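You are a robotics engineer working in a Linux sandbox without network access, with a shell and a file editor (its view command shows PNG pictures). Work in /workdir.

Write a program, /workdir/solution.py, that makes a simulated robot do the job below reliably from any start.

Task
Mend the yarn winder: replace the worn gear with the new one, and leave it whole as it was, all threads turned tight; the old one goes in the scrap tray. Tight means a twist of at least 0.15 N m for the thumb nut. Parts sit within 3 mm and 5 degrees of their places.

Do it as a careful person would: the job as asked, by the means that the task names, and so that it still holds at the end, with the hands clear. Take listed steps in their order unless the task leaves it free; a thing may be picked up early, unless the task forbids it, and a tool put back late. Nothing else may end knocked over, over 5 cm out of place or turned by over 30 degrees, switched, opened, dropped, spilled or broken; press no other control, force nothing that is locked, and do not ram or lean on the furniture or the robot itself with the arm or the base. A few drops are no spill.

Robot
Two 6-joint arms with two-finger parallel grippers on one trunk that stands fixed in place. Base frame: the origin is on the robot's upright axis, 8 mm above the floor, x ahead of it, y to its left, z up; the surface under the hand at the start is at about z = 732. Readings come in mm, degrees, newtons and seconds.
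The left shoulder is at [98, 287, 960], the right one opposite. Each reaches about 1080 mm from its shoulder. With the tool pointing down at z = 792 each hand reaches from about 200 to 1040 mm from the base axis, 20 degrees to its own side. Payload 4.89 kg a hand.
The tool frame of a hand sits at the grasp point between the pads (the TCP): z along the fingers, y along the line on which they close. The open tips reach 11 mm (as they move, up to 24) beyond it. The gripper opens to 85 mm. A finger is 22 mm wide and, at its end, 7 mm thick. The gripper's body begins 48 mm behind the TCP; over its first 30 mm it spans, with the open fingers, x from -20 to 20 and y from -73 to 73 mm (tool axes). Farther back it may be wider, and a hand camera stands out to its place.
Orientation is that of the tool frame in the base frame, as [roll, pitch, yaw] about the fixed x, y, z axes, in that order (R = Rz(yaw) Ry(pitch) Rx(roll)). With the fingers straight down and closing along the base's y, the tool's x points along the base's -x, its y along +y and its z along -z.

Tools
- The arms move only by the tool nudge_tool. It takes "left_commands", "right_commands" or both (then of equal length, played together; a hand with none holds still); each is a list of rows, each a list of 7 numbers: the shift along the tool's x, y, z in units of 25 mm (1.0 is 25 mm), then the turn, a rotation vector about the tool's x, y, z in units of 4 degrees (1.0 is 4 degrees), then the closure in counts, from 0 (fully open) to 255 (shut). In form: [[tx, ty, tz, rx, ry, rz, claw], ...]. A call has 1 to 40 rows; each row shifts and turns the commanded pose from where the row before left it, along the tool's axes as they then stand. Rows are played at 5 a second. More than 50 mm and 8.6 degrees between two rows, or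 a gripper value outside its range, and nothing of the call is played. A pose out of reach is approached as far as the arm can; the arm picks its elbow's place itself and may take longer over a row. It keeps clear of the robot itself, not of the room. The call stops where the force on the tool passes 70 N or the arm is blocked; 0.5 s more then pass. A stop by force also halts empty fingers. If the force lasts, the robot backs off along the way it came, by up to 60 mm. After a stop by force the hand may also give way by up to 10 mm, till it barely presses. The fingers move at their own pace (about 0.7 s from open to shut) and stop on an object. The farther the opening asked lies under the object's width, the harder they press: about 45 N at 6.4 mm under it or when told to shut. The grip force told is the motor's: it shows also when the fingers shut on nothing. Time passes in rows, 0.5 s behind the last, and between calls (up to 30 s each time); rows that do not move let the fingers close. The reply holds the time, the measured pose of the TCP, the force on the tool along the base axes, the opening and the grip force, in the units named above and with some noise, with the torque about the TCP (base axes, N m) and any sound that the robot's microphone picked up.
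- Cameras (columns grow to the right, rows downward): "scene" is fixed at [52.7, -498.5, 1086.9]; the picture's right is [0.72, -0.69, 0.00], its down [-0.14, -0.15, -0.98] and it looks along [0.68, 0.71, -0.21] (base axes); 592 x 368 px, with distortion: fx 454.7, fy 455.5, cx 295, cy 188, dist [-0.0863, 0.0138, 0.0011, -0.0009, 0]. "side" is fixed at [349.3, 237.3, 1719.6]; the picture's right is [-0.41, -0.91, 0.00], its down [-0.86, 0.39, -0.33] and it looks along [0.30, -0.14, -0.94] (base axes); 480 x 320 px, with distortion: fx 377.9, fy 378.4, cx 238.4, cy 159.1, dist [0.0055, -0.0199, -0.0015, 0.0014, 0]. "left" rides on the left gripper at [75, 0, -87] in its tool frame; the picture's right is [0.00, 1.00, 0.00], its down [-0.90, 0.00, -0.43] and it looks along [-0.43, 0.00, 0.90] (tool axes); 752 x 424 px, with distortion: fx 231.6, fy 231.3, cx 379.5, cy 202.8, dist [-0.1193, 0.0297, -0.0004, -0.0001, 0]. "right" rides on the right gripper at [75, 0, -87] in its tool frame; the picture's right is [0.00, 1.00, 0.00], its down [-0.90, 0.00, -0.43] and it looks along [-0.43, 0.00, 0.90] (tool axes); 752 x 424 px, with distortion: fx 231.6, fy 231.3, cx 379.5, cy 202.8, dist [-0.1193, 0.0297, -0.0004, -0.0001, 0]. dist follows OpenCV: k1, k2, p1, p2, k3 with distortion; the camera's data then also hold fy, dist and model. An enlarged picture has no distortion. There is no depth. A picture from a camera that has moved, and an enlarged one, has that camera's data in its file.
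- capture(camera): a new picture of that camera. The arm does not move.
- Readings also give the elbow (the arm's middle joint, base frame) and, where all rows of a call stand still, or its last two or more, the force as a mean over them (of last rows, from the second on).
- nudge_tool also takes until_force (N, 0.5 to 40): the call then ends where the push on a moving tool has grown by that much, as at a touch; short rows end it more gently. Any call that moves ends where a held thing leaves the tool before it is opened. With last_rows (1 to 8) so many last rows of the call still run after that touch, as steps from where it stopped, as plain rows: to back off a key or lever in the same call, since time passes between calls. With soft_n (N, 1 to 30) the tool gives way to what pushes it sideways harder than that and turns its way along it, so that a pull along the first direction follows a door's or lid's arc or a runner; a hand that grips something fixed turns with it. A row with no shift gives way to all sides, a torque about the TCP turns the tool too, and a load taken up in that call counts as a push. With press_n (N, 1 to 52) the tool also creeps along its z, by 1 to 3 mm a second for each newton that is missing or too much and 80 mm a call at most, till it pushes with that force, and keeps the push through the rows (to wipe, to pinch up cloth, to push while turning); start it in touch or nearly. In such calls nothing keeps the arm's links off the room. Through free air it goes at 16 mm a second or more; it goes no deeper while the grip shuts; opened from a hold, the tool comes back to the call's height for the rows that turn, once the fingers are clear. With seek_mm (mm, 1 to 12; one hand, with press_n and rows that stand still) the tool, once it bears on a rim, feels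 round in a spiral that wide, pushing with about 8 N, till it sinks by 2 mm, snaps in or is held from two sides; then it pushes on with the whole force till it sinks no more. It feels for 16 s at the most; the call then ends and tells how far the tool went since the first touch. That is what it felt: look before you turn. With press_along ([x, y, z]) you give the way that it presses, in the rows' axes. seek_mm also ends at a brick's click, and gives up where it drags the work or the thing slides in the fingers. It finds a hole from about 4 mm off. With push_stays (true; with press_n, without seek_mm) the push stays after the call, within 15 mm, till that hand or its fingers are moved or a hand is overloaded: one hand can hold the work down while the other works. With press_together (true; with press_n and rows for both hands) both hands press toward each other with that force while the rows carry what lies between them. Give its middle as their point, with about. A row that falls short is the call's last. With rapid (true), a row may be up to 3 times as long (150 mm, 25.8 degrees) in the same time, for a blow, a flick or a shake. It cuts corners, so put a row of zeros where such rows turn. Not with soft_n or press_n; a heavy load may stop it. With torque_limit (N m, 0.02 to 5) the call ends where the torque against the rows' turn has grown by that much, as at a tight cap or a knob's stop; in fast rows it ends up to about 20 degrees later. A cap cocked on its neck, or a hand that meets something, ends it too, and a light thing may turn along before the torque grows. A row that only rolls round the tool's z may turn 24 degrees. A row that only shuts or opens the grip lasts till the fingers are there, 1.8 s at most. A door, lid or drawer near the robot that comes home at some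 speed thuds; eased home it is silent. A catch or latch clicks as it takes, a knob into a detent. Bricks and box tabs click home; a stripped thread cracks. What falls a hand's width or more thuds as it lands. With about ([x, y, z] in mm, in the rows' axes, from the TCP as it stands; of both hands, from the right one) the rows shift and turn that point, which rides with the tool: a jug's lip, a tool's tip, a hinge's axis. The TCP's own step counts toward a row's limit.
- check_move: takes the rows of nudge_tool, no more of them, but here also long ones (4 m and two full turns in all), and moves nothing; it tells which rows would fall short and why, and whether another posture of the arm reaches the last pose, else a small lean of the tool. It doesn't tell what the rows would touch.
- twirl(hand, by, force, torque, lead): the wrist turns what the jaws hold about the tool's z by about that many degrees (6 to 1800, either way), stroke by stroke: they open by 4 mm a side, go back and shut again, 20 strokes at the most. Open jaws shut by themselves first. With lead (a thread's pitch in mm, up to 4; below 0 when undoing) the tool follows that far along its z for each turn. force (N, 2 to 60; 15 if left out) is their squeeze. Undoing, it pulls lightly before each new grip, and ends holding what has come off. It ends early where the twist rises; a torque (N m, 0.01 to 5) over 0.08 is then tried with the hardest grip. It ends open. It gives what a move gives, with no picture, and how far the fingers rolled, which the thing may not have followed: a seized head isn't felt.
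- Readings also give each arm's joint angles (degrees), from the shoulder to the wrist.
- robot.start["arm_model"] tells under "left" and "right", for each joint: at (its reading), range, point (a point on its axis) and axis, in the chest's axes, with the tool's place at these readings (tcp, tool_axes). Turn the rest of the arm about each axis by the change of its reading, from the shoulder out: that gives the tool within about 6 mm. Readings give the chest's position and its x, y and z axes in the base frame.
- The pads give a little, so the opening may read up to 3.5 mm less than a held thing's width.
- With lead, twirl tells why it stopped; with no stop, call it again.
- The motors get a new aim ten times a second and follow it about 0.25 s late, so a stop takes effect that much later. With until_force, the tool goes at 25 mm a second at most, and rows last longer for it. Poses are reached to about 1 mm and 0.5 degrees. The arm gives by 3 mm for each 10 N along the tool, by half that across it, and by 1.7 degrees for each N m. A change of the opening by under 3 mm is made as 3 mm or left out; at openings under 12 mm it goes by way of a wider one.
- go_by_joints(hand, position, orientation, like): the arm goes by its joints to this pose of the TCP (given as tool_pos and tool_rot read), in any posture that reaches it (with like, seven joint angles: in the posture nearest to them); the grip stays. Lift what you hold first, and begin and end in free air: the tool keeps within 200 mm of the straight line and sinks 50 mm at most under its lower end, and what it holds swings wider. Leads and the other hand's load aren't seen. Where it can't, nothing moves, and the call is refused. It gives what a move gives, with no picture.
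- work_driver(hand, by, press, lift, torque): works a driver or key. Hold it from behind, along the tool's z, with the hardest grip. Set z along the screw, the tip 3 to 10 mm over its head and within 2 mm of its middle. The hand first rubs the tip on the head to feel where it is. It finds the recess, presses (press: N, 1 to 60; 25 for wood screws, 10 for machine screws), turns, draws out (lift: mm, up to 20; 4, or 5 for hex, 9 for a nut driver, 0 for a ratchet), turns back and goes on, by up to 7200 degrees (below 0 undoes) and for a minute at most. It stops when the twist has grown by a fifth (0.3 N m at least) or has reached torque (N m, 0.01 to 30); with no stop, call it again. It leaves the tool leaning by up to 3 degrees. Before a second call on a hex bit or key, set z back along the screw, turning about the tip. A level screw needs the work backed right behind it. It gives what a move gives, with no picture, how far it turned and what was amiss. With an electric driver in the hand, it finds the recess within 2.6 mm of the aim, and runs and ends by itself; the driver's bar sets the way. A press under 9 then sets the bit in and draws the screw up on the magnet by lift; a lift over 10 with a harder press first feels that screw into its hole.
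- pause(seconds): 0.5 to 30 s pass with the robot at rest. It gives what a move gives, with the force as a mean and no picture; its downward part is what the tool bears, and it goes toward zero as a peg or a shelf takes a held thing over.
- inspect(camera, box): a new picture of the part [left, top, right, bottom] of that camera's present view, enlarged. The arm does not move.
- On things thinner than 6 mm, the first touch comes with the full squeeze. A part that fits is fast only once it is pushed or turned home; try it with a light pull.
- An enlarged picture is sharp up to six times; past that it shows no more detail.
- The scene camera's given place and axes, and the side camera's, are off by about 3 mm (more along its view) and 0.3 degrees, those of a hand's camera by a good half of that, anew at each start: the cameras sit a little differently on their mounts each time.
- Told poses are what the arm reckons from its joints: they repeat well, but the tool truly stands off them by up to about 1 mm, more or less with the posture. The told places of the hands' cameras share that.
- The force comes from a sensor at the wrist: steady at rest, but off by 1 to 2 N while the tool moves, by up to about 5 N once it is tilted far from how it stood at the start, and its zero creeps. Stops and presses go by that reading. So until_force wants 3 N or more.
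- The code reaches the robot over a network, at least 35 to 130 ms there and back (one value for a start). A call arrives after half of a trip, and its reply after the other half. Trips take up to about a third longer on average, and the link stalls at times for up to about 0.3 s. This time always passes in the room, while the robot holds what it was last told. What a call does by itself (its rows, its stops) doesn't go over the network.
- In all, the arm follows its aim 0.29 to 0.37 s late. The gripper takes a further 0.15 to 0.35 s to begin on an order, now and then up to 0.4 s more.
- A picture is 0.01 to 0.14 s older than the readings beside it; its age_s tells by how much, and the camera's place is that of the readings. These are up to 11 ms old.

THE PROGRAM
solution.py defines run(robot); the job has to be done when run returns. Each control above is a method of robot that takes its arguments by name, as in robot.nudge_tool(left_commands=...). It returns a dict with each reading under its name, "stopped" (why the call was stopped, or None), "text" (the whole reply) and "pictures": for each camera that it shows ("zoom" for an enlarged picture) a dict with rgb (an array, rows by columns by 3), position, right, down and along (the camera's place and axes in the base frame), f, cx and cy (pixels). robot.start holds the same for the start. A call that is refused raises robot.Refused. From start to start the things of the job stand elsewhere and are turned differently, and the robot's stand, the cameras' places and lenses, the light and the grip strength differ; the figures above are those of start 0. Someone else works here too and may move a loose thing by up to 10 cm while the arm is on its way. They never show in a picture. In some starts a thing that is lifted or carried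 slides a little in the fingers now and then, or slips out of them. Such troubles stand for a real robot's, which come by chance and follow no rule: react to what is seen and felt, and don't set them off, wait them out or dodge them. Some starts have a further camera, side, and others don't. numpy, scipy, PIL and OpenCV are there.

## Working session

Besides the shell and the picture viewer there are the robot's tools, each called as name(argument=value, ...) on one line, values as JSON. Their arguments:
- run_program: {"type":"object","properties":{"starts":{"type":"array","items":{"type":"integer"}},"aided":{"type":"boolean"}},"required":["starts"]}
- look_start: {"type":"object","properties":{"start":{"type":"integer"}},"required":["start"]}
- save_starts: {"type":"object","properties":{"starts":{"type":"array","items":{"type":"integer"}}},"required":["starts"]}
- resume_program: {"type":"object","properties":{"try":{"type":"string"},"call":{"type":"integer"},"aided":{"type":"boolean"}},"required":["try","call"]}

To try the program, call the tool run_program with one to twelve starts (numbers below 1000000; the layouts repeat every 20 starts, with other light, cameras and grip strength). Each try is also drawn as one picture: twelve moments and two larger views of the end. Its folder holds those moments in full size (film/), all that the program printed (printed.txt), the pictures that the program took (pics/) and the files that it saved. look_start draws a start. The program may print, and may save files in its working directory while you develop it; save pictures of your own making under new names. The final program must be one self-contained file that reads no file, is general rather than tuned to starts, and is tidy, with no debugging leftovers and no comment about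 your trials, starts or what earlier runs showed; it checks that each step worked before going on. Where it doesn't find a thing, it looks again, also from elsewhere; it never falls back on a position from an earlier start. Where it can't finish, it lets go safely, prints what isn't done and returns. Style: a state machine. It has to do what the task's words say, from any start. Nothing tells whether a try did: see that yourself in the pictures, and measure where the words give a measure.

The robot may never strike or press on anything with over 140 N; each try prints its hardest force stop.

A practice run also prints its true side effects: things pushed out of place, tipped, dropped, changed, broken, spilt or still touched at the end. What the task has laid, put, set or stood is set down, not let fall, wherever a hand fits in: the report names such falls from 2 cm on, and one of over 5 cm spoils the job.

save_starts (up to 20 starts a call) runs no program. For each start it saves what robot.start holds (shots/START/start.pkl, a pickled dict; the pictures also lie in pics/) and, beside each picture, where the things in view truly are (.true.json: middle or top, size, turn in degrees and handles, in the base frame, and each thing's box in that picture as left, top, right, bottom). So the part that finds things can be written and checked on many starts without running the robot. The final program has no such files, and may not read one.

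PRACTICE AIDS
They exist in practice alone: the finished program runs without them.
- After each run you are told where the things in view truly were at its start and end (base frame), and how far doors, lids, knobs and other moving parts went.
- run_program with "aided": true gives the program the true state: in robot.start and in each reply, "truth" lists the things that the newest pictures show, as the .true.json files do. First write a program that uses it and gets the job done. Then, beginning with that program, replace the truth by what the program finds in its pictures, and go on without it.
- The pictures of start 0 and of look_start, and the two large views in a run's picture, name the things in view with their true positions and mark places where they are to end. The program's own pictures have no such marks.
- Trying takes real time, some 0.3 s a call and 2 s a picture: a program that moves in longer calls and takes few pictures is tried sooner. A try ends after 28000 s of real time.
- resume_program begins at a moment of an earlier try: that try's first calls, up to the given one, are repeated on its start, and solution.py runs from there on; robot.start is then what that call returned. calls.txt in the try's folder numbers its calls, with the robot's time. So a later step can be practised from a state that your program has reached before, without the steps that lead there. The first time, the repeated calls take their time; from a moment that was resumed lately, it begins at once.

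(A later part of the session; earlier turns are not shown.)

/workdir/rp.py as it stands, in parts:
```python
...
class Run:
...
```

```bash
cd /workdir && cat p2_arm.py p2_things.py
```

```text
# ---------------------------------------------------------------- arms

TOOL_AXES = Pose(R=[[0, -1, 0], [-1, 0, 0], [0, 0, -1]])  # between the tool's axes and the hand's
WIDE_OPEN = 85
TRAVEL_HEIGHT = 175     # an empty hand clears the whole winder
VIEW_HEIGHT = 300
EASY_REACH = 820        # from the shoulder's upright axis, at any working height


class Trouble(Exception):
    """A step did not go as it should."""


def camera_pose(data):
    axes = np.array([data["right"], data["down"], data["along"]], float).T
    return Pose(data["position"], Rotation.from_matrix(axes).as_matrix())


class Arm:
    """One arm with its camera. Some methods build rows for nudge_tool, and play() sends them."""

    def __init__(self, robot, side, frame):
        self.robot, self.side, self.reply = robot, side, robot.start
        self.frame = frame              # the winder in the base frame, as this arm reckons it
        self.lens = robot.start["pictures"][side]
        self.mount = (frame @ self.pose).inv @ camera_pose(self.lens)
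        self.mount_error = np.zeros(3)
        model = robot.start["arm_model"][side]
        self.shoulder = np.add(robot.start["chest position"], model["point"][0])
        self.outward = np.sign(self.shoulder[1])
        self.wrist_sense = -np.sign(np.dot(model["axis"][-1], model["tool_axes"][2]))
        self.opening = WIDE_OPEN
        self.calibrated = False
        self.heard = ""

    def reading(self, name):
        return self.reply[f"{self.side}_{name}"]

    @property
    def pose(self):
        turn = Rotation.from_euler("xyz", self.reading("tool_rot"), degrees=True).as_matrix()
        return self.frame.inv @ Pose(self.reading("tool_pos"), turn) @ TOOL_AXES

    @property
    def width(self):
        return float(np.clip(self.reading("gripper_width"), 0, WIDE_OPEN))

    @property
    def push(self):
        return self.reading("force")[2]

    @property
    def twist(self):
        return self.reading("torque")[2]

    @property
    def wrist(self):
        """The last joint's angle, anticlockwise from above."""
        return self.wrist_sense * self.reading("joint angles")[-1]

    def stretch(self, point):
        return apart(self.frame(point), self.shoulder)

    def within_reach(self, point):
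        """A level pose at the point, or nearer to the shoulder where that is too far."""
        back = (self.frame.inv(self.shoulder) - point) * (1, 1, 0)
        return upright(point + back * max(0.0, 1 - EASY_REACH / self.stretch(point)))

    def wrist_joints(self, hand):
        """Where the wrist's three joints are for a pose of the hand; None if it is out of reach."""
        shoulder, last = self.frame.inv(self.shoulder), hand(242 * UP)
        x, y, _ = last - shoulder
        heading = np.arctan2(y, x) + self.outward * np.arcsin(min(1, 134 / np.hypot(x, y)))
        across = polar(1, np.degrees(heading) + 90, 0)
        link = np.cross(across, hand.R[:, 2])
        link /= norm(link)
        first = last - 100 * link + 130 * self.outward * across
        if 230 < norm(first - shoulder) < 810 and link @ hand.R[:, 1] > -0.96:
            return np.array([first, last - 100 * link, last])
        return None

    def row(self, shift=(0, 0, 0), turn=(0, 0, 0)):
        closure = 255 * (1 - self.opening / WIDE_OPEN)
        return [float(x) for x in (*TOOL_AXES(shift) / 25, *TOOL_AXES(turn) / 4, closure)]

    def wait(self, rows):
        return [self.row()] * rows

    def jaws(self, opening):
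        self.opening = opening
        return self.wait(1)

    def rise(self, by, pace=4):
        n = int(abs(by) / pace) + 1
        return [self.row(self.pose.R.T @ UP * by / n)] * n

    def roll(self, by, pace=22, pitch=0):
        """Turn about the fingers' axis, anticlockwise from above, following a thread's pitch."""
        n = int(abs(by) / pace) + 1
        heights = np.linspace(0, pitch * by / 360, n + 1).round(1)
        return [self.row(UP * step, UP * by / n) for step in np.diff(heights)]

    def way(self, *goals, pace=45):
        """Straight lines through the goals, at a slower pace where they lead down among things."""
        rows, here = [], self.pose
        for goal in goals:
            down = goal.z < min(here.z, TRAVEL_HEIGHT) - 1
            for there in between(here, goal, min(pace, 12) if down else pace):
                step, here = here.inv @ there, there
                rows.append(self.row(step.p, rotvec(step.R)))
        return rows

    def play(self, rows, **guard):
        """Play rows; tells whether the guard (a touch, a twist, a seek) ended them early."""
        for first in range(0, len(rows), 40):
            commands = {f"{self.side}_commands": rows[first:first + 40]}
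            self.reply = self.robot.nudge_tool(**commands, **guard)
            lines, stopped = self.reply["text"].splitlines(), self.reply["stopped"]
            self.heard += "".join(line for line in lines if line.startswith("heard"))
            if "out of reach" in self.reply["text"]:
                raise Trouble(f"the {self.side} arm fell short")
            if stopped and (not guard or "passed its limit" in stopped):
                raise Trouble(stopped)
            if stopped:
                return True
        return False

    def travel(self, goal, opening=WIDE_OPEN):
        """Take the empty hand to a pose, over the top of everything."""
        here, self.opening = self.pose, opening
        over = [q.at_height(TRAVEL_HEIGHT) for q in (here, goal) if q.z < TRAVEL_HEIGHT]
        change = here.inv @ goal
        near = apart(here.p, goal.p) < 15 and abs(change.yaw) < 30 and change.tilt < 8
        self.play(self.way(*([] if near else over), goal) + self.wait(1))

    def settle(self, goal):
        """Take out what is left of the error after a longer move."""
        for _ in range(3):
            error = self.pose.inv @ goal
            if norm(error.p * (1, 1, 0.6)) < 0.5 and norm(rotvec(error.R)) < 0.4:
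                return
            self.play(self.way(goal, pace=10))

    def withdraw(self):
        """Back to its own side, out of the other arm's way."""
        goal = upright(self.frame.inv(self.shoulder + (390, 80 * self.outward, 0)))
        if apart(goal.p, self.pose.p) > 30:
            self.travel(goal.at_height(VIEW_HEIGHT), self.opening)

    def look(self, point, span):
        """An enlarged picture that reaches at least span mm to all sides of a point."""
        camera = Camera(self.lens, self.pose @ self.mount)
        share = np.clip(2 * span * camera.scale(point) / camera.size[1], 1 / 6, 1)
        half = share * camera.size / 2
        middle = np.clip(camera.pixel(point), half, camera.size - half)
        box = [int(round(x)) for x in (*(middle - half), *(middle + half))]
        data = self.robot.inspect(camera=self.side, box=box)["pictures"]["zoom"]
        hand = self.frame.inv @ camera_pose(data) @ self.mount.inv
        return Picture(data, hand @ Pose(self.mount_error) @ self.mount, hand, hand_shape(self.width))

    def check_mount(self):
        """Find where the camera truly sits, from how it sees the open fingers."""
        picture = self.look(self.pose((0, 0, 0)), 42)
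        picture.fingers = Shape()
        guesses = [picture.hand.raised(z) for z in range(-10, 11, 2)]
        pads = picture.find(pads_shape(), guesses, 10, (3, 3, 3, 0, 0, 0))[0]
        if pads.score > 0.7:
            self.mount_error = self.mount_error - picture.hand.inv(pads.pose.p)
        return pads.score > 0.7


# ---------------------------------------------------------------- things

SEEN = 0.5      # the least score at which a thing counts as found
MAX_LEAN = 45   # of the hand, with its finger tips at the table


class Fixing(Enum):
    LOOSE = auto()
    SNAP = auto()
    THREAD = auto()


@dataclass
class Grip:
    """A place where the pads can hold a thing, and how the hand may be turned against it."""
    height: float
    width: float
    spins: Sequence = range(0, 360, 5)
    pitches: Sequence = range(-180, 180, 5)

    @property
    def depth(self):
        """From the tool's centre point to where the pads bear."""
        return finger_length(self.width) - 6.5


@dataclass(eq=False)
class Thing:
    name: str
    shape: Shape
    height: float
    span: float                 # a picture of it has to reach this far from its middle
    grips: Sequence = ()        # it is fitted by the first, with the hand along its axis
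    tilts: Sequence = (0,)      # roughly how it may lie after a fall
    period: float = 1           # it looks the same after such a turn (1: round)
    yaw_step: float = 1         # turns that are tried when looking for it
    seat: Pose = None           # its foot's pose in the winder
    pin: float = 0              # the top of the shaft or stud that it goes on
    fixing: Fixing = Fixing.LOOSE
    least_score: float = SEEN
    pose: Pose = None           # where it was last seen
    secured: bool = True        # set down, snapped on or screwed tight since it was last lifted

    def middle_at(self, pose):
        return pose(UP * self.height / 2)

    def bottom_at(self, pose):
        return pose(self.shape.cloud)[:, 2].min()

    @property
    def middle(self):
        return self.middle_at(self.pose)

    @property
    def on_pin(self):
        upright_part = self.pose is not None and self.seat is not None and self.pose.tilt < 15
        return upright_part and apart(self.pose.p, self.seat.p) < 2.5 and self.pose.z < self.pin - 1

    @property
    def in_place(self):
        return self.on_pin and abs(self.pose.z - self.seat.z) < 1.5

    @property
    def yaw_play(self):
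        return 3 if self.period > 1 else 0

    def spun(self, pose):
        """The pose in all turns about the thing's axis that are worth telling apart."""
        return [pose @ upright((0, 0, 0), wrapped(yaw, self.period))
                for yaw in np.arange(0, self.period, self.yaw_step)]

    def resting(self, point, turn):
        """The pose in which it rests on a level surface at a point, turned as given."""
        pose = Pose(R=turn)
        return Pose(point - np.r_[self.middle_at(pose)[:2], self.bottom_at(pose)], turn)

    def spot(self, picture, guesses, span):
        """Where it shows, if it differs from a guess only by a level shift and a spin."""
        guesses = [pose for guess in guesses for pose in self.spun(guess)]
        fits = picture.find(self.shape, guesses, span, (4, 4, 1, 0, 0, self.yaw_play))
        return [fit for fit in fits if fit.score > self.least_score]

    def spot_fallen(self, picture, around, span, levels):
        """Where it shows, if it lies anyhow at about one of these levels."""
        spins = range(-30, 31, 10) if self.period == 180 else [0]
        turns = [rotation(polar(tilt, heading, 0)) @ rotation((self.pose.yaw + spin) * UP)
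                 for tilt, spin in product(self.tilts, spins)
                 for heading in spread(0, 360, 15 / (np.sin(np.radians(tilt)) + 1e-3))[1:]]
        guesses = [self.resting(np.r_[around[:2], z], turn) for z, turn in product(levels, turns)]
        rough = picture.find(self.shape, guesses, span, (4,) * 6, step=self.span / 20)
        fits = sorted((self.refine(picture, fit) for fit in rough), key=lambda fit: -fit.evidence)
        return [fit._replace(pose=self.grounded(picture, fit.pose)) for fit in fits
                if fit.score > self.least_score and self.bottom_at(fit.pose) > -25]

    def refine(self, picture, fit):
        for angle, step in ((10, 2), (4, 1)):
            middle = self.middle_at(fit.pose)
            depth = 0.025 * step * (middle - picture.pose.p)
            guesses = [Pose(k * depth) @ fit.pose.turned(turn, middle)
                       for k, turn in product((-1, 0, 1), grid(*[(-angle, 0, angle)] * 3))]
            fit = picture.find(self.shape, guesses, 3 * step, (4,) * 6, step)[0]
        return picture.find(self.shape, self.spun(fit.pose), 2, (4,) * 6)[0]

    def grounded(self, picture, pose):
        """A picture tells little of depth: what seems to be near the table is taken to be on it."""
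        bottom, sight = self.bottom_at(pose), self.middle_at(pose) - picture.pose.p
        return Pose(-sight * bottom / sight[2]) @ pose if bottom < 0.025 * norm(sight) else pose

    def grasps(self, yaw):
        """The ways to take it as (grip, hand's pose), best first; hands near a yaw are preferred.

        Where the hand cannot lean as far as the thing does, it should lean far enough to stand
        the thing up by leaning the other way.
        """
        options = []
        for rank, grip in enumerate(self.grips):
            angles = np.array(list(product(grip.spins, grip.pitches)))
            turns = self.pose.R @ Rotation.from_euler("ZX", angles, degrees=True).as_matrix()
            steep = turns[:, 2, 2] > np.cos(np.radians(MAX_LEAN + 1))
            for pitch, turn in zip(np.abs(angles[steep, 1]), turns[steep]):
                hand = Pose(self.pose(grip.height * UP), turn) @ Pose(grip.depth * UP)
                cost = 50 * bool(rank or pitch) + 4 * max(0, pitch - MAX_LEAN)
                cost += max(hand.tilt, pitch) + 60 * abs(turn[2, 0]) + abs(hand.yaw - yaw) / 10
                if abs(hand.yaw) < 145:
                    options.append((cost, grip, hand))
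        return [option[1:] for option in sorted(options, key=lambda option: option[0])]


def thumb_nut(side, x):
    return Thing(f"{side} thumb nut", nut_shape(), 16, 38, [Grip(11, 26)], (0, 28, 56, 90, 180),
                 seat=Pose((x, 0, 49)), pin=60, fixing=Fixing.THREAD)


def gear(age, least_score):
    return Thing(f"{age} gear", gear_shape(), 24, 48, [Grip(19, 20, pitches=[0]), Grip(5, 48)],
                 (0, 20, 40, 90, 140, 180), period=15, yaw_step=3.75,
                 seat=Pose((10, 0, 18)), pin=41, least_score=least_score)


def winding_cone():
    return Thing("winding cone", cone_shape(), 83, 62, [Grip(45, 33)], (0, 20, 75, 99),
                 seat=Pose((54, 0, 50)), pin=75, fixing=Fixing.SNAP)


def hand_wheel():
    grips = [Grip(18, 28, spins=range(-40, 41, 5), pitches=[0]), Grip(4, 68)]
    return Thing("hand wheel", wheel_shape(), 36, 55, grips, (0, 20, 40, 130, 180), period=360,
                 yaw_step=12, seat=Pose((-54, 0, 50)), pin=75, fixing=Fixing.SNAP)


def gear_cover():
    return Thing("gear cover", cover_shape(), 28, 85, [Grip(15.5, 12, spins=(0, 180), pitches=[0])],
                 (0, 18), period=180, yaw_step=2.5, seat=Pose((0, 0, 43)), pin=75)


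def scrap_tray():
    return Thing("scrap tray", tray_shape(), 22, 85, period=90, yaw_step=5)


class Table:
    """A map of the table in square cells: what is bare, and how high things stand."""

    CELL = 4
    PLACES = grid(np.arange(-700, 700, CELL), np.arange(-500, 500, CELL)).reshape(250, 350, 3)
    SPOTS = grid(np.arange(-330, 331, 15), np.arange(-270, -20, 15))

    def __init__(self):
        self.unfit = np.zeros(self.PLACES.shape[:2], bool)

    def cells(self, points):
        index = np.rint((points - self.PLACES[0, 0])[..., 1::-1] / self.CELL).astype(int)
        return tuple(np.moveaxis(np.clip(index, 0, np.array(self.unfit.shape) - 1), -1, 0))

    def survey(self, picture):
        """Rule out the cells that the picture does not show, or where it shows edges."""
        plain = cv2.GaussianBlur(picture.tensor[..., 2], (0, 0), 2) < 20
        plain = sample(plain.astype(np.uint8), picture.pixel(self.PLACES))
        self.unfit = cv2.erode(plain, np.ones((9, 9), np.uint8)) == 0

    def rule_out(self, shape, pose):
        self.unfit[self.cells(pose(shape.cloud))] = True

    def skyline(self, obstacles, margin):
        heights = np.zeros(self.unfit.shape, np.float32)
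        for shape, pose in obstacles:
            points = pose(shape.cloud)
            np.maximum.at(heights, self.cells(points), points[:, 2])
        heights = cv2.morphologyEx(heights, cv2.MORPH_CLOSE, np.ones((3, 3), np.uint8))
        size = 2 * round(margin / self.CELL) + 1
        return cv2.dilate(heights, cv2.getStructuringElement(cv2.MORPH_ELLIPSE, (size, size)))

    def clearance(self, skyline, points):
        """The least room in height under any of the points."""
        return float((points[..., 2] - skyline[self.cells(points)]).min())

    def free_spots(self, thing, obstacles):
        """Places to lay a thing aside: first the bare and roomy ones near its seat."""
        footprint = np.unique(thing.shape.cloud * (1, 1, 0) // self.CELL, axis=0) * self.CELL
        under = self.cells(self.SPOTS[:, None] + footprint)
        crowded = (self.skyline(obstacles, 36)[under] > 0).any(1)
        cost = norm(self.SPOTS - thing.seat.p, axis=1)
        return self.SPOTS[np.argsort(cost + 2000 * self.unfit[under].mean(1) + 5000 * crowded)]
```

```bash
cd /workdir && cat p2_job.py
```

```text
# ---------------------------------------------------------------- the job

class Aim(Enum):
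    ASIDE = "take off the {}"
    SCRAP = "put the {} in the scrap tray"
    MOUNT = "fit the {}"


class State(Enum):
    FIND_WINDER = auto()
    SURVEY = auto()
    LOOK = auto()
    SEARCH = auto()
    GRASP = auto()
    UNSCREW = auto()
    DRAW_OFF = auto()
    CARRY = auto()
    ALIGN = auto()
    SET_DOWN = auto()
    SLIP_ON = auto()
    PRESS_HOME = auto()
    SCREW_DOWN = auto()
    TIGHTEN = auto()
    LET_GO = auto()
    NEXT_STEP = auto()
    FINAL_CHECK = auto()
    FINISH = auto()
    RECOVER = auto()
    GIVE_UP = auto()
    DONE = auto()


RESTING_LEVELS = (0, 24, 49)    # table or tray, base or gears, cover
VIEW_YAWS = (0, 0, 70, -70)     # each setback brings the next one
TALLEST_PART = 84
PITCH = 1.25
STROKE = 240
FIRM = 0.25                     # N m; the task asks for 0.15
STATES_PER_STEP = 150
TROUBLES_PER_STEP = 8


class Job:
    """Each state is the method of its name, which returns the next state.

    A step moves one thing. It begins and ends with LOOK, and is repeated until the thing is
    seen where it belongs.
    """

    def __init__(self, robot):
        self.robot = robot
        ahead = upright((680, 0, 735), -90)
        self.arms = [Arm(robot, side, ahead) for side in ("right", "left")]
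        self.table, self.frame = Table(), frame_shape()

        self.cone, self.wheel, self.cover = winding_cone(), hand_wheel(), gear_cover()
        self.worn, self.new, self.tray = gear("worn", SEEN - 0.1), gear("new", SEEN), scrap_tray()
        left, right = thumb_nut("left", -125), thumb_nut("right", 125)
        stack = [self.cone, right, self.wheel, left, self.cover]
        for thing in stack + [self.worn]:
            thing.pose = thing.seat
        self.things = stack + [self.worn, self.new, self.tray]
        self.steps = [(thing, Aim.ASIDE) for thing in stack] + [(self.worn, Aim.SCRAP)]
        self.steps += [(thing, Aim.MOUNT) for thing in [self.new] + stack[::-1]]

        self.grip = None        # by which the thing is taken
        self.hold = None        # its pose in the hand's axes, while it is carried
        self.bound_for = None   # the aim of this carry: the step's, or ASIDE for a new grip
        self.goal = None        # the place that it is carried to, with the hand's yaw there
        self.leads = None       # the search that is under way
        self.checked = False
        self.states = self.troubles = self.setbacks = 0

    def run(self):
        state = State.FIND_WINDER
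        while state is not State.DONE:
            self.states += 1
            if self.states > STATES_PER_STEP or self.troubles > TROUBLES_PER_STEP:
                state = State.GIVE_UP
            try:
                state = getattr(self, state.name.lower())()
            except (Trouble, self.robot.Refused) as trouble:
                print(f"{self.thing.name}, {state.name.lower()}: {trouble}")
                self.troubles += 1
                state = State.DONE if state is State.GIVE_UP else State.RECOVER

    # -------- what is known

    @property
    def thing(self):
        return self.steps[0][0]

    @property
    def aim(self):
        return self.steps[0][1]

    @property
    def gripping(self):
        return self.arm.opening < self.grip.width and -7 < self.arm.width - self.grip.width < 6

    @property
    def laden(self):
        """Whether the thing is still in the fingers, if only by a corner."""
        return self.hold is not None and self.arm.width > self.arm.opening + 4

    def obstacles(self):
        others = [t for t in self.things if t.pose is not None and t is not self.thing]
        return [(self.frame, Pose())] + [(t.shape, t.pose) for t in others]

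    def winder_shape(self):
        shape = Shape().add(self.frame)
        for thing in self.things:
            if thing.in_place and thing not in (self.worn, self.new):
                shape.add(thing.shape, thing.seat.p)
        return shape

    def is_another(self, thing, fit):
        """Whether what was found is a thing of the same make that is known to be there."""
        return any(apart(other.middle, thing.middle_at(fit.pose)) < 15 for other in self.things
                   if other is not thing and other.pose is not None and other.height == thing.height)

    def achieved(self):
        thing = self.thing
        if not thing.secured or thing.pose.tilt > 4:
            return False
        if self.aim is Aim.MOUNT:
            askew = thing is self.wheel and abs(wrapped(thing.pose.yaw - thing.seat.yaw)) > 4
            return thing.in_place and not askew
        if self.aim is Aim.SCRAP:
            return np.abs(self.tray.pose.inv(thing.pose.p)).max() < 32
        return thing.pose.z < 3

    # -------- planning

    def places(self, aim):
        """Where the thing can go, best first. Room is kept for the cover until it is off."""
        if aim is not Aim.ASIDE:
            return [self.thing.seat.p if aim is Aim.MOUNT else self.tray.pose(4 * UP)]
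        obstacles = self.obstacles()
        if (self.cover, Aim.ASIDE) in self.steps[1:]:
            kept = self.table.free_spots(self.cover, obstacles)[0]
            obstacles.append((self.cover.shape, Pose(kept)))
        return self.table.free_spots(self.thing, obstacles)

    def arm_fits(self, hand, skyline):
        """Whether the arm reaches a pose with its wrist clear of things and of the leaflet."""
        joints = self.arm.wrist_joints(hand)
        return (joints is not None and self.table.clearance(skyline, joints) > 65
                and joints[-1, 1] < max(hand.p[1], 60) + 20)

    def plan_grasp(self):
        """The best grasp for which there is room, a little higher up where need be."""
        thing, obstacles = self.thing, self.obstacles()
        options = thing.grasps(self.arm.pose.yaw)
        if thing.on_pin:
            return options[0]
        wide = self.table.skyline(obstacles, 60)
        sweeps = {grip.width: hand_shape(grip.width).add(hand_shape(grip.width + 12)).cloud
                  for grip in thing.grips}
        for margin in (4, 0):
            skyline = self.table.skyline(obstacles, margin)
            for grip, hand in options:
                if self.arm_fits(hand, wide):
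                    lift = -self.table.clearance(skyline, hand(sweeps[grip.width]))
                    if lift < 4.5 + hand.tilt / 8:
                        return grip, hand.raised(max(lift, 0))
        raise Trouble("there is no room for the hand")

    def plan_goal(self):
        """The best place, and for a leaning hand a yaw at which there is room for it."""
        obstacles, fingers = self.obstacles(), hand_shape(self.grip.width + 12).cloud
        skyline, wide = (self.table.skyline(obstacles, margin) for margin in (10, 60))
        for place, yaw in product(self.places(self.bound_for), (0, 45, -45, 90, -90, 130, -130)):
            self.goal = upright(place, yaw)
            hand = self.hand_at_goal()
            lift = -self.table.clearance(skyline, hand(fingers))
            only_table = lift <= max(0, -hand(fingers)[:, 2].min())
            if self.bound_for is not Aim.ASIDE or (only_table and self.arm_fits(hand, wide)):
                return
        raise Trouble("there is no room to set it down")

    def hand_at_goal(self):
        """The hand's pose that stands the held thing on its goal, as upright as it can."""
        thing = self.thing
        x, y, z = self.hold.R[:, 2]
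        pitch = np.clip(np.degrees(np.arctan2(y, z)), -MAX_LEAN, MAX_LEAN)
        lean = rotation((0, -np.degrees(np.arcsin(x)), 0)) @ rotation((pitch, 0, 0))
        pose = thing.resting(self.goal.p, self.goal.R @ lean @ self.hold.R)
        if self.bound_for is Aim.MOUNT:
            pose = pose.turned(wrapped(thing.seat.yaw - pose.yaw, thing.period) * UP, pose.p)
        return pose @ self.hold.inv

    def over_goal(self, gap):
        """The hand's pose with the thing a little above what it goes on or into."""
        top = {Aim.MOUNT: self.thing.pin, Aim.SCRAP: self.tray.height, Aim.ASIDE: 4}[self.bound_for]
        return self.hand_at_goal().raised(top + gap + self.hold.tilt / 9 - self.goal.z)

    # -------- looking

    def choose_arm(self, *points):
        """Go on with the same arm if it reaches the points easily, else with the nearer one."""
        def stretch(arm):
            return max(arm.stretch(point) for point in points)

        if stretch(self.arm) > EASY_REACH:
            self.arm = min(self.arms, key=stretch)
        for other in self.arms:
            if other is not self.arm:
                other.withdraw()
        if not self.arm.calibrated and not self.calibrate():
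            raise Trouble(f"the {self.arm.side} camera could not make out the winder")
        return self.arm

    def calibrate(self):
        """Let the arm check its camera and take its own measure of where the winder is."""
        arm = self.arm
        for stand in ((0, 0, TRAVEL_HEIGHT), (0, -60, TRAVEL_HEIGHT + 30)):
            arm.travel(arm.within_reach(stand))
            if not arm.check_mount():
                continue
            guesses = [Pose(z * UP) for z in range(-12, 13, 3)]
            picture = arm.look(60 * UP, 98)
            fit = picture.find(self.winder_shape(), guesses, 12, (3, 3, 3, 0, 0, 2))[0]
            if fit.score > SEEN:
                arm.frame, arm.calibrated = arm.frame @ upright(fit.pose.p, fit.pose.yaw), True
                return True
        return False

    def sweep(self, thing, around):
        """Yield where a thing shows from high up: around a point, then all over the table."""
        stands = [np.r_[around[:2], 0], *grid((0, -280, 280), (40, -170))]
        for stand, shift in product(stands, [np.zeros(3), *grid((-100, 100), (-80, 80))]):
            arm, middle = self.choose_arm(stand), stand + shift
            arm.travel(arm.within_reach((stand[0], min(stand[1], 100), VIEW_HEIGHT)))
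            picture = arm.look(middle + UP * thing.height / 2, 90 + thing.span)
            fits = thing.spot(picture, [Pose(middle)], 115)
            if thing.pose is not None and thing.grips:
                fits += thing.spot_fallen(picture, middle, 115, RESTING_LEVELS)
            tried = []
            for fit in sorted(fits, key=lambda fit: -fit.evidence):
                place = thing.middle_at(fit.pose)
                if not self.is_another(thing, fit) and all(apart(place, p) > 15 for p in tried):
                    tried.append(place)
                    yield fit.pose

    def find_tray(self):
        tray = self.tray
        arm = self.choose_arm(tray.pose.p)
        arm.travel(arm.within_reach(tray.pose.p + (0, -20, TRAVEL_HEIGHT)))
        fits = tray.spot(arm.look(tray.middle, 110), [tray.pose], 25)
        pose = fits[0].pose if fits else next(self.sweep(tray, tray.pose.p), None)
        if pose is None:
            raise Trouble("the scrap tray is nowhere to be seen")
        tray.pose = pose.at_height(0)

    # -------- states: finding

    def find_winder(self):
        arm = self.arm
        self.arms[1].withdraw()
        for stand in ((0, -20), (0, -170), (200, -20), (-120, -100)):
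            arm.travel(arm.within_reach((*stand, VIEW_HEIGHT + 20)))
            picture = arm.look(np.array([*stand, 50]), 210)
            wheel = picture.find(self.wheel.shape, [Pose((*stand, 50))], 260, (4, 4, 0, 0, 0, 0))[0]
            guesses = [upright(wheel.pose.p, yaw) @ self.wheel.seat.inv for yaw in range(-90, 91, 2)]
            fit = picture.find(self.winder_shape(), guesses, 5, (4, 4, 10, 0, 0, 2))[0]
            if fit.score > SEEN - 0.1:
                before = arm.frame
                arm.frame = before @ upright(fit.pose.p, fit.pose.yaw)
                if self.calibrate():
                    self.arms[1].frame = arm.frame
                    return State.SURVEY
                arm.frame = before
        print("The winder is nowhere to be seen.")
        return State.GIVE_UP

    def survey(self):
        """Find bare room on the table, the tray and the new gear before anything is taken apart."""
        self.arm.travel(self.arm.within_reach((0, -140, VIEW_HEIGHT)))
        self.table.survey(self.arm.look(np.array([0, -140, 0]), 230))
        for thing, end in ((self.tray, 1), (self.new, -1)):
            pose = next(self.sweep(thing, (185 * end, 40)), None)
            if pose is None:
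                print(f"The {thing.name} is nowhere to be seen.")
                return State.GIVE_UP
            thing.pose = pose.at_height(0)
        return State.LOOK

    def hover(self):
        thing = self.thing
        if apart(self.arm.pose.p, thing.middle) > 15:
            self.choose_arm(thing.middle, self.places(self.aim)[0])
        cramped = thing.on_pin or thing.middle[1] > 110
        yaw = 0 if cramped else VIEW_YAWS[self.setbacks % len(VIEW_YAWS)]
        hand = upright(thing.middle, yaw).at_height(thing.pose(thing.shape.cloud)[:, 2].max() + 42)
        opening = thing.grips[0].width + 34 if thing.secured else WIDE_OPEN
        skyline = self.table.skyline(self.obstacles(), 4)
        room = self.table.clearance(skyline, hand(hand_shape(opening).cloud))
        self.arm.travel(hand.raised(max(0, 4 - room)), opening)

    def look(self):
        """Hover over the thing and measure it; the step is over if it is where it belongs."""
        thing = self.thing
        if self.aim is Aim.SCRAP and self.setbacks:
            self.find_tray()
        self.hover()
        picture = self.arm.look(thing.middle, thing.span)
        fits = thing.spot(picture, [thing.pose], 20)
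        if not fits or fits[0].score < thing.least_score + 0.15 or thing.pose.tilt > 2:
            levels = np.unique(np.maximum(thing.bottom_at(thing.pose) + np.array([-12, 0, 12]), 0))
            fits += thing.spot_fallen(picture, thing.middle, 20, levels)
        fits = [fit for fit in fits if not self.is_another(thing, fit)]
        if not fits:
            self.setbacks += 1
            return State.SEARCH
        before, self.leads = thing.middle, None
        pose = max(fits, key=lambda fit: fit.evidence).pose
        thing.pose = upright(pose.p, pose.yaw) if pose.tilt < 3 else pose
        if self.achieved():
            return State.NEXT_STEP
        if self.aim is not Aim.MOUNT and thing.in_place and thing.secured:
            heir = self.new if thing is self.worn else thing
            heir.seat = upright(thing.seat.p, 0 if thing is self.cover else pose.yaw)
        return State.LOOK if apart(before, thing.middle) > 8 else State.GRASP

    def search(self):
        """Take up the next lead; LOOK comes back here if it is a false one."""
        self.leads = self.leads or self.sweep(self.thing, self.thing.middle)
        pose = next(self.leads, None)
        if pose is None:
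            print(f"The {self.thing.name} is nowhere to be seen.")
            return State.GIVE_UP
        self.thing.pose = pose
        return State.LOOK

    # -------- states: taking

    def grasp(self):
        arm, thing = self.arm, self.thing
        self.grip, hand = self.plan_grasp()
        top = hand.inv(thing.pose(thing.shape.cloud))[:, 2].max()
        arm.travel(hand @ Pose((top + 28) * UP), self.grip.width + 12)
        if arm.play(arm.way(hand, pace=5), until_force=5):
            if norm(arm.pose.p - hand.p) > 3:
                raise Trouble("the fingers touched something on the way down")
            hand = arm.pose.raised(1.5)
        fits = thing.spot(arm.look(thing.middle, thing.span), [thing.pose], 3)
        if not fits or apart(fits[0].pose.p, thing.pose.p) > 4:
            raise Trouble("it is no longer between the fingers")
        arm.settle(Pose((fits[0].pose.p - thing.pose.p) * (1, 1, 0)) @ hand)
        thing.pose = fits[0].pose
        arm.play(arm.jaws(0))
        if not self.gripping:
            raise Trouble(f"the fingers shut to {arm.width:.0f} mm")
        to_secure = thing.on_pin and self.aim is Aim.MOUNT and not thing.secured
        if thing.on_pin and thing.fixing is Fixing.THREAD:
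            return State.SCREW_DOWN if to_secure else State.UNSCREW
        if to_secure and thing.fixing is Fixing.SNAP:
            return State.PRESS_HOME
        self.hold = arm.pose.inv @ thing.pose
        return State.DRAW_OFF

    def swing_to(self, end):
        """Rows that open the jaws and roll the hand towards one end (1 or -1) of its stroke."""
        arm = self.arm
        wrist = arm.wrist - arm.pose.yaw
        middle = np.clip(wrist, -45, 45) - wrist
        return arm.jaws(self.grip.width + 9) + arm.roll(middle + end * STROKE / 2 - arm.pose.yaw)

    def unscrew(self):
        """Turn the nut stroke by stroke, and feel with a light pull whether it has come off."""
        arm, thing, pull = self.arm, self.thing, 3.5
        arm.play(self.swing_to(-1) + arm.wait(3))
        unloaded, back = arm.push, []
        while thing.pose.z < thing.pin - 2:
            arm.play(back + arm.jaws(0) + arm.roll(STROKE, pitch=PITCH) + arm.rise(pull) + arm.wait(2))
            if not self.gripping:
                raise Trouble("the fingers lost it")
            if arm.push > unloaded - 3:
                self.hold = Pose(-(self.grip.height + self.grip.depth) * UP)
                return State.DRAW_OFF
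            thing.pose = thing.pose.raised(PITCH * STROKE / 360)
            back = arm.rise(-pull) + self.swing_to(-1)
        raise Trouble("it has not come off its thread")

    def draw_off(self):
        """Lift the thing slowly until it is clear of its pin, or of whatever it lay against."""
        arm, thing = self.arm, self.thing
        thing.secured = False
        ready = self.grip is thing.grips[0] and self.hold.tilt < 8
        self.bound_for = self.aim if ready else Aim.ASIDE
        rows = arm.rise(thing.pin + 8 - (arm.pose @ self.hold).z if thing.on_pin else 12)
        snapped = thing.on_pin and thing.fixing is Fixing.SNAP
        if arm.play(rows, **({} if snapped else {"until_force": 20})) or not self.gripping:
            raise Trouble("it did not come away")
        return State.CARRY

    # -------- states: carrying

    def carry(self):
        arm, thing = self.arm, self.thing
        self.plan_goal()
        here, there = arm.pose, self.over_goal(12)
        track = [here.at_height(0)] + between(here.at_height(0), there.at_height(0), 8)
        skyline, fingers = self.table.skyline(self.obstacles(), 8), hand_shape(arm.width).cloud
        load = np.vstack([fingers, self.hold(thing.shape.cloud)])
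        skyline = np.maximum(skyline, TALLEST_PART)
        height = 12 - min(self.table.clearance(skyline, pose(load)) for pose in track)
        arm.play(arm.way(here.at_height(height), there.at_height(height), there, pace=25))
        thing.pose = arm.pose @ self.hold
        return State.ALIGN

    def align(self):
        """See how the thing lies in the fingers and where it is to go, and line the two up."""
        arm, thing = self.arm, self.thing
        picture = arm.look(thing.middle, thing.span)
        play = (1, 4, 4, 5, 0.3, thing.yaw_play)
        guesses = [picture.hand @ self.hold.turned((pitch, 0, 0), -self.grip.depth * UP).raised(z)
                   for z, pitch in product(range(-9, 4, 3), range(-24, 25, 6))]
        fit = picture.find(thing.shape, guesses, 8, play)[0]
        fit = picture.find(thing.shape, thing.spun(fit.pose), 2, play)[0]
        if fit.score < thing.least_score - 0.1 or not self.gripping:
            raise Trouble("it does not show in the fingers")
        self.hold = picture.hand.inv @ fit.pose
        if self.bound_for is not Aim.ASIDE:
            if self.hold.tilt > 8 or norm(self.hold((self.grip.height + self.grip.depth) * UP)) > 8:
                raise Trouble("it has slid too far in the fingers")
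        if self.bound_for is Aim.MOUNT:
            fit = picture.fit(self.winder_shape(), Pose(), (0.5, 0.5, 0.1, 0, 0, 0.05), start=1.5)
            arm.frame = arm.frame @ upright(fit.pose.p, fit.pose.yaw)
        if self.bound_for is Aim.SCRAP:
            fits = self.tray.spot(arm.look(self.tray.middle, 200), [self.tray.pose], 110)
            if not fits:
                raise Trouble("the tray is not under the hand")
            self.tray.pose = fits[0].pose.at_height(0)
            if apart(self.tray.pose.p, self.goal.p) > 8:
                return State.CARRY
        arm.settle(self.over_goal(4))
        return State.SLIP_ON if self.bound_for is Aim.MOUNT else State.SET_DOWN

    # -------- states: putting

    def lower(self):
        """Go down until the thing bears on something; tells how far it then is over its goal."""
        arm, goal = self.arm, self.hand_at_goal()
        arm.play(arm.rise(goal.z - 7 - arm.pose.z, pace=2.5), until_force=4)
        if not self.gripping:
            raise Trouble("the fingers lost it")
        return arm.pose.z - goal.z

    def set_down(self):
        allowed = 3 + self.arm.pose.tilt / 5  # leaning fingers may meet the table first
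        if self.lower() > allowed and self.lower() > allowed:
            self.table.rule_out(self.thing.shape, self.goal)
            return State.CARRY
        self.thing.secured = True
        return State.LET_GO

    def slip_on(self):
        """Lower the thing onto its shaft or stud, feeling for the hole where it bears on a rim."""
        arm, thing = self.arm, self.thing
        allowed = {Fixing.LOOSE: 1.5, Fixing.SNAP: 5, Fixing.THREAD: 9}[thing.fixing]
        for _ in range(4):
            if self.lower() < allowed:
                thing.secured = thing.fixing is Fixing.LOOSE
                return State.PRESS_HOME if thing.fixing is Fixing.SNAP else State.LET_GO
            arm.play(arm.wait(3), press_n=8, seek_mm=4)
        return State.CARRY

    def press_home(self):
        arm, thing = self.arm, self.thing
        arm.heard, thing.pose, self.hold = "", thing.seat, None
        for _ in range(14):
            arm.play(arm.rise(-3, pace=2))
            if "snap" in arm.heard or arm.push > 52:
                thing.secured = True
                break
        return State.LET_GO

    def screw_down(self):
        """Run the nut down with a light grip, which slips before the thread can come to harm."""
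        arm, thing = self.arm, self.thing
        press, back = 1, []
        while thing.pose.z > thing.seat.z - 1:
            arm.play(back + self.swing_to(1) + arm.jaws(self.grip.width - 3) + arm.rise(-press))
            if not self.gripping:
                raise Trouble("the fingers lost it")
            thing.pose, back = thing.pose.raised(-PITCH * STROKE / 360), arm.rise(press)
            if arm.play(arm.roll(-STROKE, pitch=PITCH), torque_limit=0.1):
                break
        binds_early = thing.pose.z > thing.seat.z + 2
        return State.UNSCREW if binds_early else State.TIGHTEN

    def tighten(self):
        """Turn on in small steps until the twist has read well over tight several times."""
        arm, thing = self.arm, self.thing
        arm.play(self.swing_to(0.4) + arm.wait(3))
        unloaded, firm, thing.pose = arm.twist, 0, thing.seat
        arm.play(arm.jaws(0))
        for _ in range(32):
            arm.play(arm.roll(-3, pace=1.1))
            firm += arm.twist - unloaded > FIRM
            if firm == 4:
                thing.secured = True
                break
        return State.LET_GO

    def let_go(self):
        """Ease off, open the fingers and draw them back over the thing."""
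        arm, thing = self.arm, self.thing
        for _ in range(4):
            if abs(arm.push) > 8:
                arm.play(arm.rise(0.3 * arm.push))
        if self.hold is not None:
            pose, self.hold = arm.pose @ self.hold, None
            thing.pose = upright(pose.p, pose.yaw) if pose.tilt < 25 else pose
        top = arm.pose.inv(thing.pose(thing.shape.cloud))[:, 2].max()
        clear = arm.pose @ Pose(max(top + 36, 10) * UP)
        opening = max(arm.opening, min(arm.width + 12, self.grip.width + 14))
        arm.play(arm.jaws(opening) + arm.way(clear, pace=15))
        return State.LOOK

    # -------- states: ending

    def next_step(self):
        self.states = self.troubles = self.setbacks = 0
        if len(self.steps) == 1:
            return State.FINISH if self.checked else State.FINAL_CHECK
        self.steps.pop(0)
        return State.LOOK

    def final_check(self):
        """Look over the tray and the whole winder; what is in doubt gets its step once more."""
        self.checked, doubts = True, []
        self.find_tray()
        if not self.worn.spot(self.arm.look(self.tray.middle, 75), [self.tray.pose.raised(4)], 30):
            doubts.append((self.worn, Aim.SCRAP))
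        arm = self.choose_arm(np.zeros(3))
        arm.travel(arm.within_reach(TRAVEL_HEIGHT * UP))
        picture = arm.look(60 * UP, 98)
        for thing in self.things:
            if thing.fixing is not Fixing.LOOSE:
                fit = picture.fit(thing.shape, thing.seat, (2, 2, 1, 0, 0, thing.yaw_play))
                if fit.score < SEEN - 0.1 or norm(fit.pose.p - thing.seat.p) > 2.5:
                    doubts.append((thing, Aim.MOUNT))
        self.steps = doubts or self.steps
        return State.LOOK if doubts else State.FINISH

    def finish(self):
        self.arm.withdraw()
        print("The winder is mended, and the worn gear is in the scrap tray.")
        return State.DONE

    def recover(self):
        """Set a thing that is still held aside for a new grip, else get clear and look again."""
        arm, thing = self.arm, self.thing
        self.setbacks, self.leads = self.setbacks + 1, None
        arm.play(arm.wait(3))
        if self.new.pose is None:
            return State.SURVEY if self.arms[0].calibrated else State.FIND_WINDER
        if self.hold is None:
            return State.LET_GO if self.grip else State.LOOK
        thing.pose = arm.pose @ self.hold
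        if not self.laden:
            self.hold = None
            arm.play(arm.way(arm.pose.at_height(max(arm.pose.z, TRAVEL_HEIGHT))))
            if apart(thing.pose.p, thing.seat.p) > 3:
                return State.SEARCH
            thing.pose = thing.seat
            return State.LOOK
        if not thing.on_pin and self.bound_for is not Aim.ASIDE:
            self.bound_for = Aim.ASIDE
            return State.CARRY
        self.put_down_here()
        return State.LET_GO

    def put_down_here(self):
        arm = self.arm
        if arm.push < -5:
            arm.play(arm.rise(0.3 * arm.push))
        arm.play(arm.rise(-self.thing.bottom_at(arm.pose @ self.hold) - 5), until_force=6)

    def give_up(self):
        print("Not done: " + "; ".join(aim.value.format(thing.name) for thing, aim in self.steps))
        if self.laden:
            self.put_down_here()
        if self.grip:
            self.let_go()
        self.arm.withdraw()
        return State.DONE


def run(robot):
    Job(robot).run()
```

```bash
cd /workdir && cat p3_dev.py p4_drop.py rp.py
```

```text
# ================= development tail (not part of the final program)
import pickle as _pk, traceback as _tb, time as _tm
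_LOG = []; _N = [0]; _ARM = [None]
def _log(*a): _LOG.append(" ".join(str(x) for x in a))
def _ps(q): return "None" if q is None else "(%.1f %.1f %.1f|%.1f %.1f %.1f)" % (*q.p, *rotvec(rotation(-q.yaw * UP) @ q.R)[:2], q.yaw)
class _Spy:
    def __init__(s, r): s.r = r; s.start = r.start; s.Refused = r.Refused; s.clock = 0
    def nudge_tool(s, **k):
        _N[0] += 1; r = s.r.nudge_tool(**k); s.clock = r["clock"]; return r
    def inspect(s, **k):
        _N[0] += 1; return s.r.inspect(**k)
_play = Arm.play
def _play2(s, rows, **g):
    try: return _play(s, rows, **g)
    finally:
        e = [l for l in s.reply["text"].split("\n") if not l.startswith(("left_", "right_", "chest", "clock", "stops so far")) and "joints allow" not in l]
        _log("     #%d %s t%.0f n%d" % (_N[0], s.side[0], s.reply["clock"], len(rows)), _ps(s.pose), "w%.1f" % s.width, "F", s.reading("force"), "T", s.twist, g or "", " | ".join(e).replace("; the commanded pose is now the measured one", "").replace(" hand): the force on the tool changed by as much as was asked; the commanded pose now lies on the row's line, as far along as the tool got", ") TOUCH")[:200])
Arm.play = _play2
_pinit = Picture.__init__; _PICS = {}
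def _pinit2(s, data, pose, hand, fingers):
    _pinit(s, data, pose, hand, fingers); s.n = _N[0]
    _PICS[s.n] = dict(data={k: v for k, v in data.items() if k != "rgb"}, pose=(pose.p, pose.R), hand=(hand.p, hand.R), w=2 * (abs(fingers.blocks[1][1][0]) + 1.5), finds=[])
Picture.__init__ = _pinit2
_find = Picture.find; _QUIET = [0]
def _find2(s, shape, guesses, span, play, step=1.0):
    t = _tm.process_time(); r = _find(s, shape, guesses, span, play, step)
    if not _QUIET[0]:
        _PICS[s.n]["finds"].append((len(shape.points), r[0][0].p, r[0][0].R, r[0][1]))
        _log("     @%d find pts%d g%d span%d cpu%.1f" % (s.n, len(shape.points), len(guesses), span, _tm.process_time() - t), _ps(r[0][0]), "score %.2f" % r[0][1], "other %.2f" % max([0] + [q[1] for q in r if apart(q[0].p, r[0][0].p) > 5]))
    return r
Picture.find = _find2
_sf = Thing.spot_fallen
def _sf2(s, pic, around, span, levels):
    t = _tm.process_time(); _QUIET[0] = 1
    try: r = _sf(s, pic, around, span, levels)
    finally: _QUIET[0] = 0
    _PICS[pic.n]["fallen"] = dict(name=s.name, around=np.array(around), span=span, levels=list(levels), yaw=s.pose.yaw, fits=[(f.pose.p, f.pose.R, f.score) for f in r])
    _log("     @%d fallen span%d cpu%.1f" % (pic.n, span, _tm.process_time() - t), *["[%s tilt %.0f s%.2f e%.1f]" % (" ".join("%.0f" % x for x in s.middle_at(f.pose)), f.pose.tilt, f.score, f.evidence) for f in r[:4]])
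    return r
Thing.spot_fallen = _sf2
def _wrap(name):
    f = getattr(Job, name)
    def g(s):
        _log("%s  %s %s t%.0f" % (name.upper(), s.thing.name, s.aim.name, s.robot.clock)); fr = s.arm.frame; a = s.arm
        try: return f(s)
        except Exception as e: _log("  !!TROUBLE", repr(e)); raise
        finally:
            if name == "align": _log("   hold", _ps(s.hold), "frame change", _ps(fr.inv @ a.frame))
            if name in ("find_winder", "final_check"): _log("   frames", [(_ps(a.frame), a.mount_error.round(2)) for a in s.arms])
    setattr(Job, name, g)
for _s in State:
    if _s is not State.DONE: _wrap(_s.name.lower())
def run(robot):
    spy = _Spy(robot)
    try: Job(spy).run()
    except Exception: _log(_tb.format_exc()); print(_tb.format_exc()[-600:])
    finally:
        print("t", spy.clock, "calls", _N[0]); open("log.txt", "w").write("\n".join(_LOG) + "\n"); _pk.dump(_PICS, open("pics.pkl", "wb"))

# ---- deliberate drops (development only)
import random as _rd
_P_DROP = {"winding cone": .5, "hand wheel": .5, "left thumb nut": .5, "right thumb nut": .5, "gear cover": .5, "worn gear": .6, "new gear": .8}
_DROPPED = set(); _PENDING = [None]
_carry = Job.carry
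def _carry2(s):
    if not _DROPPED: _rd.seed(int(np.asarray(s.robot.start["pictures"]["scene"]["rgb"]).sum()))
    key = (s.thing.name, s.aim)
    if key not in _DROPPED:
        _DROPPED.add(key)
        if _rd.random() < _P_DROP[s.thing.name]: _PENDING[0] = _rd.uniform(0.1, 0.9)
    return _carry(s)
Job.carry = _carry2
_play3 = Arm.play
def _play4(s, rows, **g):
    if _PENDING[0] is not None:
        k = int(_PENDING[0] * len(rows)); _PENDING[0] = None
        c = 255 * (1 - (s.width + 5) / 85)
        rows = [r if i < k - 1 else r[:6] + [c] for i, r in enumerate(rows[:k + 2])]
        _log("  DROP at row", k)
        try: _play3(s, rows + [[0, 0, 0, 0, 0, 0, c]])
        finally: _play3(s, s.rise(30, 15) + s.jaws(0))
        raise Trouble("drop")
    return _play3(s, rows, **g)
Arm.play = _play4
_search = Job.search; _SN = [0]
def _search2(s):
    if s.leads is None:
        _SN[0] = len(_PICS); _SN.append(s)
        _truth(s)
    return _search(s)
def _truth(s):
    r = s.robot.r.capture(camera=s.arm.side); out = []
    for t in r.get("truth", []):
        if "centre" in t and t["name"] in s.thing.name:
            p = s.arm.frame.inv(t["centre"])
            if all(o is s.thing or o.pose is None or o.height != s.thing.height or apart(o.middle, p) > 8 for o in s.things):
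                _log("  TRUTH", t["name"], p.round(1), "tilt", t["tilt"]); out.append(p)
    return out
Job.search = _search2
class _Quit(BaseException): pass
_look = Arm.look
def _look2(s, point, span):
    if len(_SN) > 1 and _SN[-1].leads is not None and len(_PICS) - _SN[0] > 9:
        _log("QUIT: search too long"); j = _SN.pop(); del _SN[1:]
        for p in _truth(j)[:1]:
            j.thing.pose = Pose(p - UP * j.thing.height / 2 + 15 * UP); j.hover(); _look(j.arm, p, j.thing.span * 1.3)
        raise SystemError("quit")
    return _look(s, point, span)
Arm.look = _look2
import pickle,glob,sys
import numpy as np, cv2
from PIL import Image
import importlib
from clean import *
class Run:
    def __init__(s,d):
        s.d=d if d.startswith('runs') else 'runs/'+d
        s.P=pickle.load(open(s.d+'/pics.pkl','rb'))
        fs=sorted(glob.glob(s.d+'/pics/*_zoom.png'),key=lambda f:int(f.split('/')[-1].split('_')[0]))
        ks=sorted(s.P); fs=fs[-len(ks):] if len(fs)>=len(ks) else fs
        s.F=dict(zip(ks,fs))
    def rgb(s,n): return np.array(Image.open(s.F[n]).convert('RGB'))
    def pic(s,n):
        e=s.P[n]; d=dict(e['data'],rgb=s.rgb(n))
        return Picture(d,Pose(*e['pose']),Pose(*e['hand']),hand_shape(e['w']))
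    def found(s,n,k=-1):
        f=s.P[n]['finds'][k]; return Pose(f[1],f[2])
def draw(pic,shape,pose,im,col=(0,255,0)):
    P,T,_=pic.outline(shape,pose)
    for u,v in pic.pixel(P): cv2.circle(im,(int(round(u*16)),int(round(v*16))),16,col,-1,cv2.LINE_AA,4)
    return im
def mont(ims,cols,out,sc=1.0,labels=None):
    ims=[cv2.resize(i,None,fx=sc,fy=sc,interpolation=cv2.INTER_AREA) for i in ims]
    h=max(i.shape[0] for i in ims);w=max(i.shape[1] for i in ims)
    M=np.zeros((h*((len(ims)+cols-1)//cols),w*cols,3),np.uint8)
    for k,i in enumerate(ims):
        if labels: cv2.putText(i,str(labels[k]),(4,14),0,0.45,(0,0,255),1,cv2.LINE_AA)
        M[k//cols*h:k//cols*h+i.shape[0],k%cols*w:k%cols*w+i.shape[1]]=i
    Image.fromarray(M).save(out)
if __name__=='__main__':
    r=Run(sys.argv[1]); ns=[int(x) for x in sys.argv[2:]]
    mont([r.rgb(n) for n in ns],2 if len(ns)<=4 else 3,'pics/v.png',0.85 if len(ns)<=4 else 0.6,ns)
```

```bash
cd /workdir && ls runs | tail -20 && python3 - <<'E'
from rp import *
r=Run('013_start16')
print(sorted(r.P)[-20:])
E
ls runs/013_start16/pics | tail -12; python3 rp.py 013_start16 190 192
```

```text
009_start3
009_start4
009_start9
010_start0
010_start9
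011_start0
012_start0
013_start11
013_start12
013_start14
013_start15
013_start16
013_start18
013_start19
013_start5
013_start6
013_start7
013_start8
013_start9
014_start0
[316, 318, 320, 322, 324, 326, 328, 330, 332, 334, 336, 338, 340, 342, 344, 346, 348, 350, 352, 354]
389_zoom.json
389_zoom.png
391_zoom.json
391_zoom.png
393_zoom.json
393_zoom.png
395_zoom.json
395_zoom.png
397_zoom.json
397_zoom.png
399_zoom.json
399_zoom.png
```

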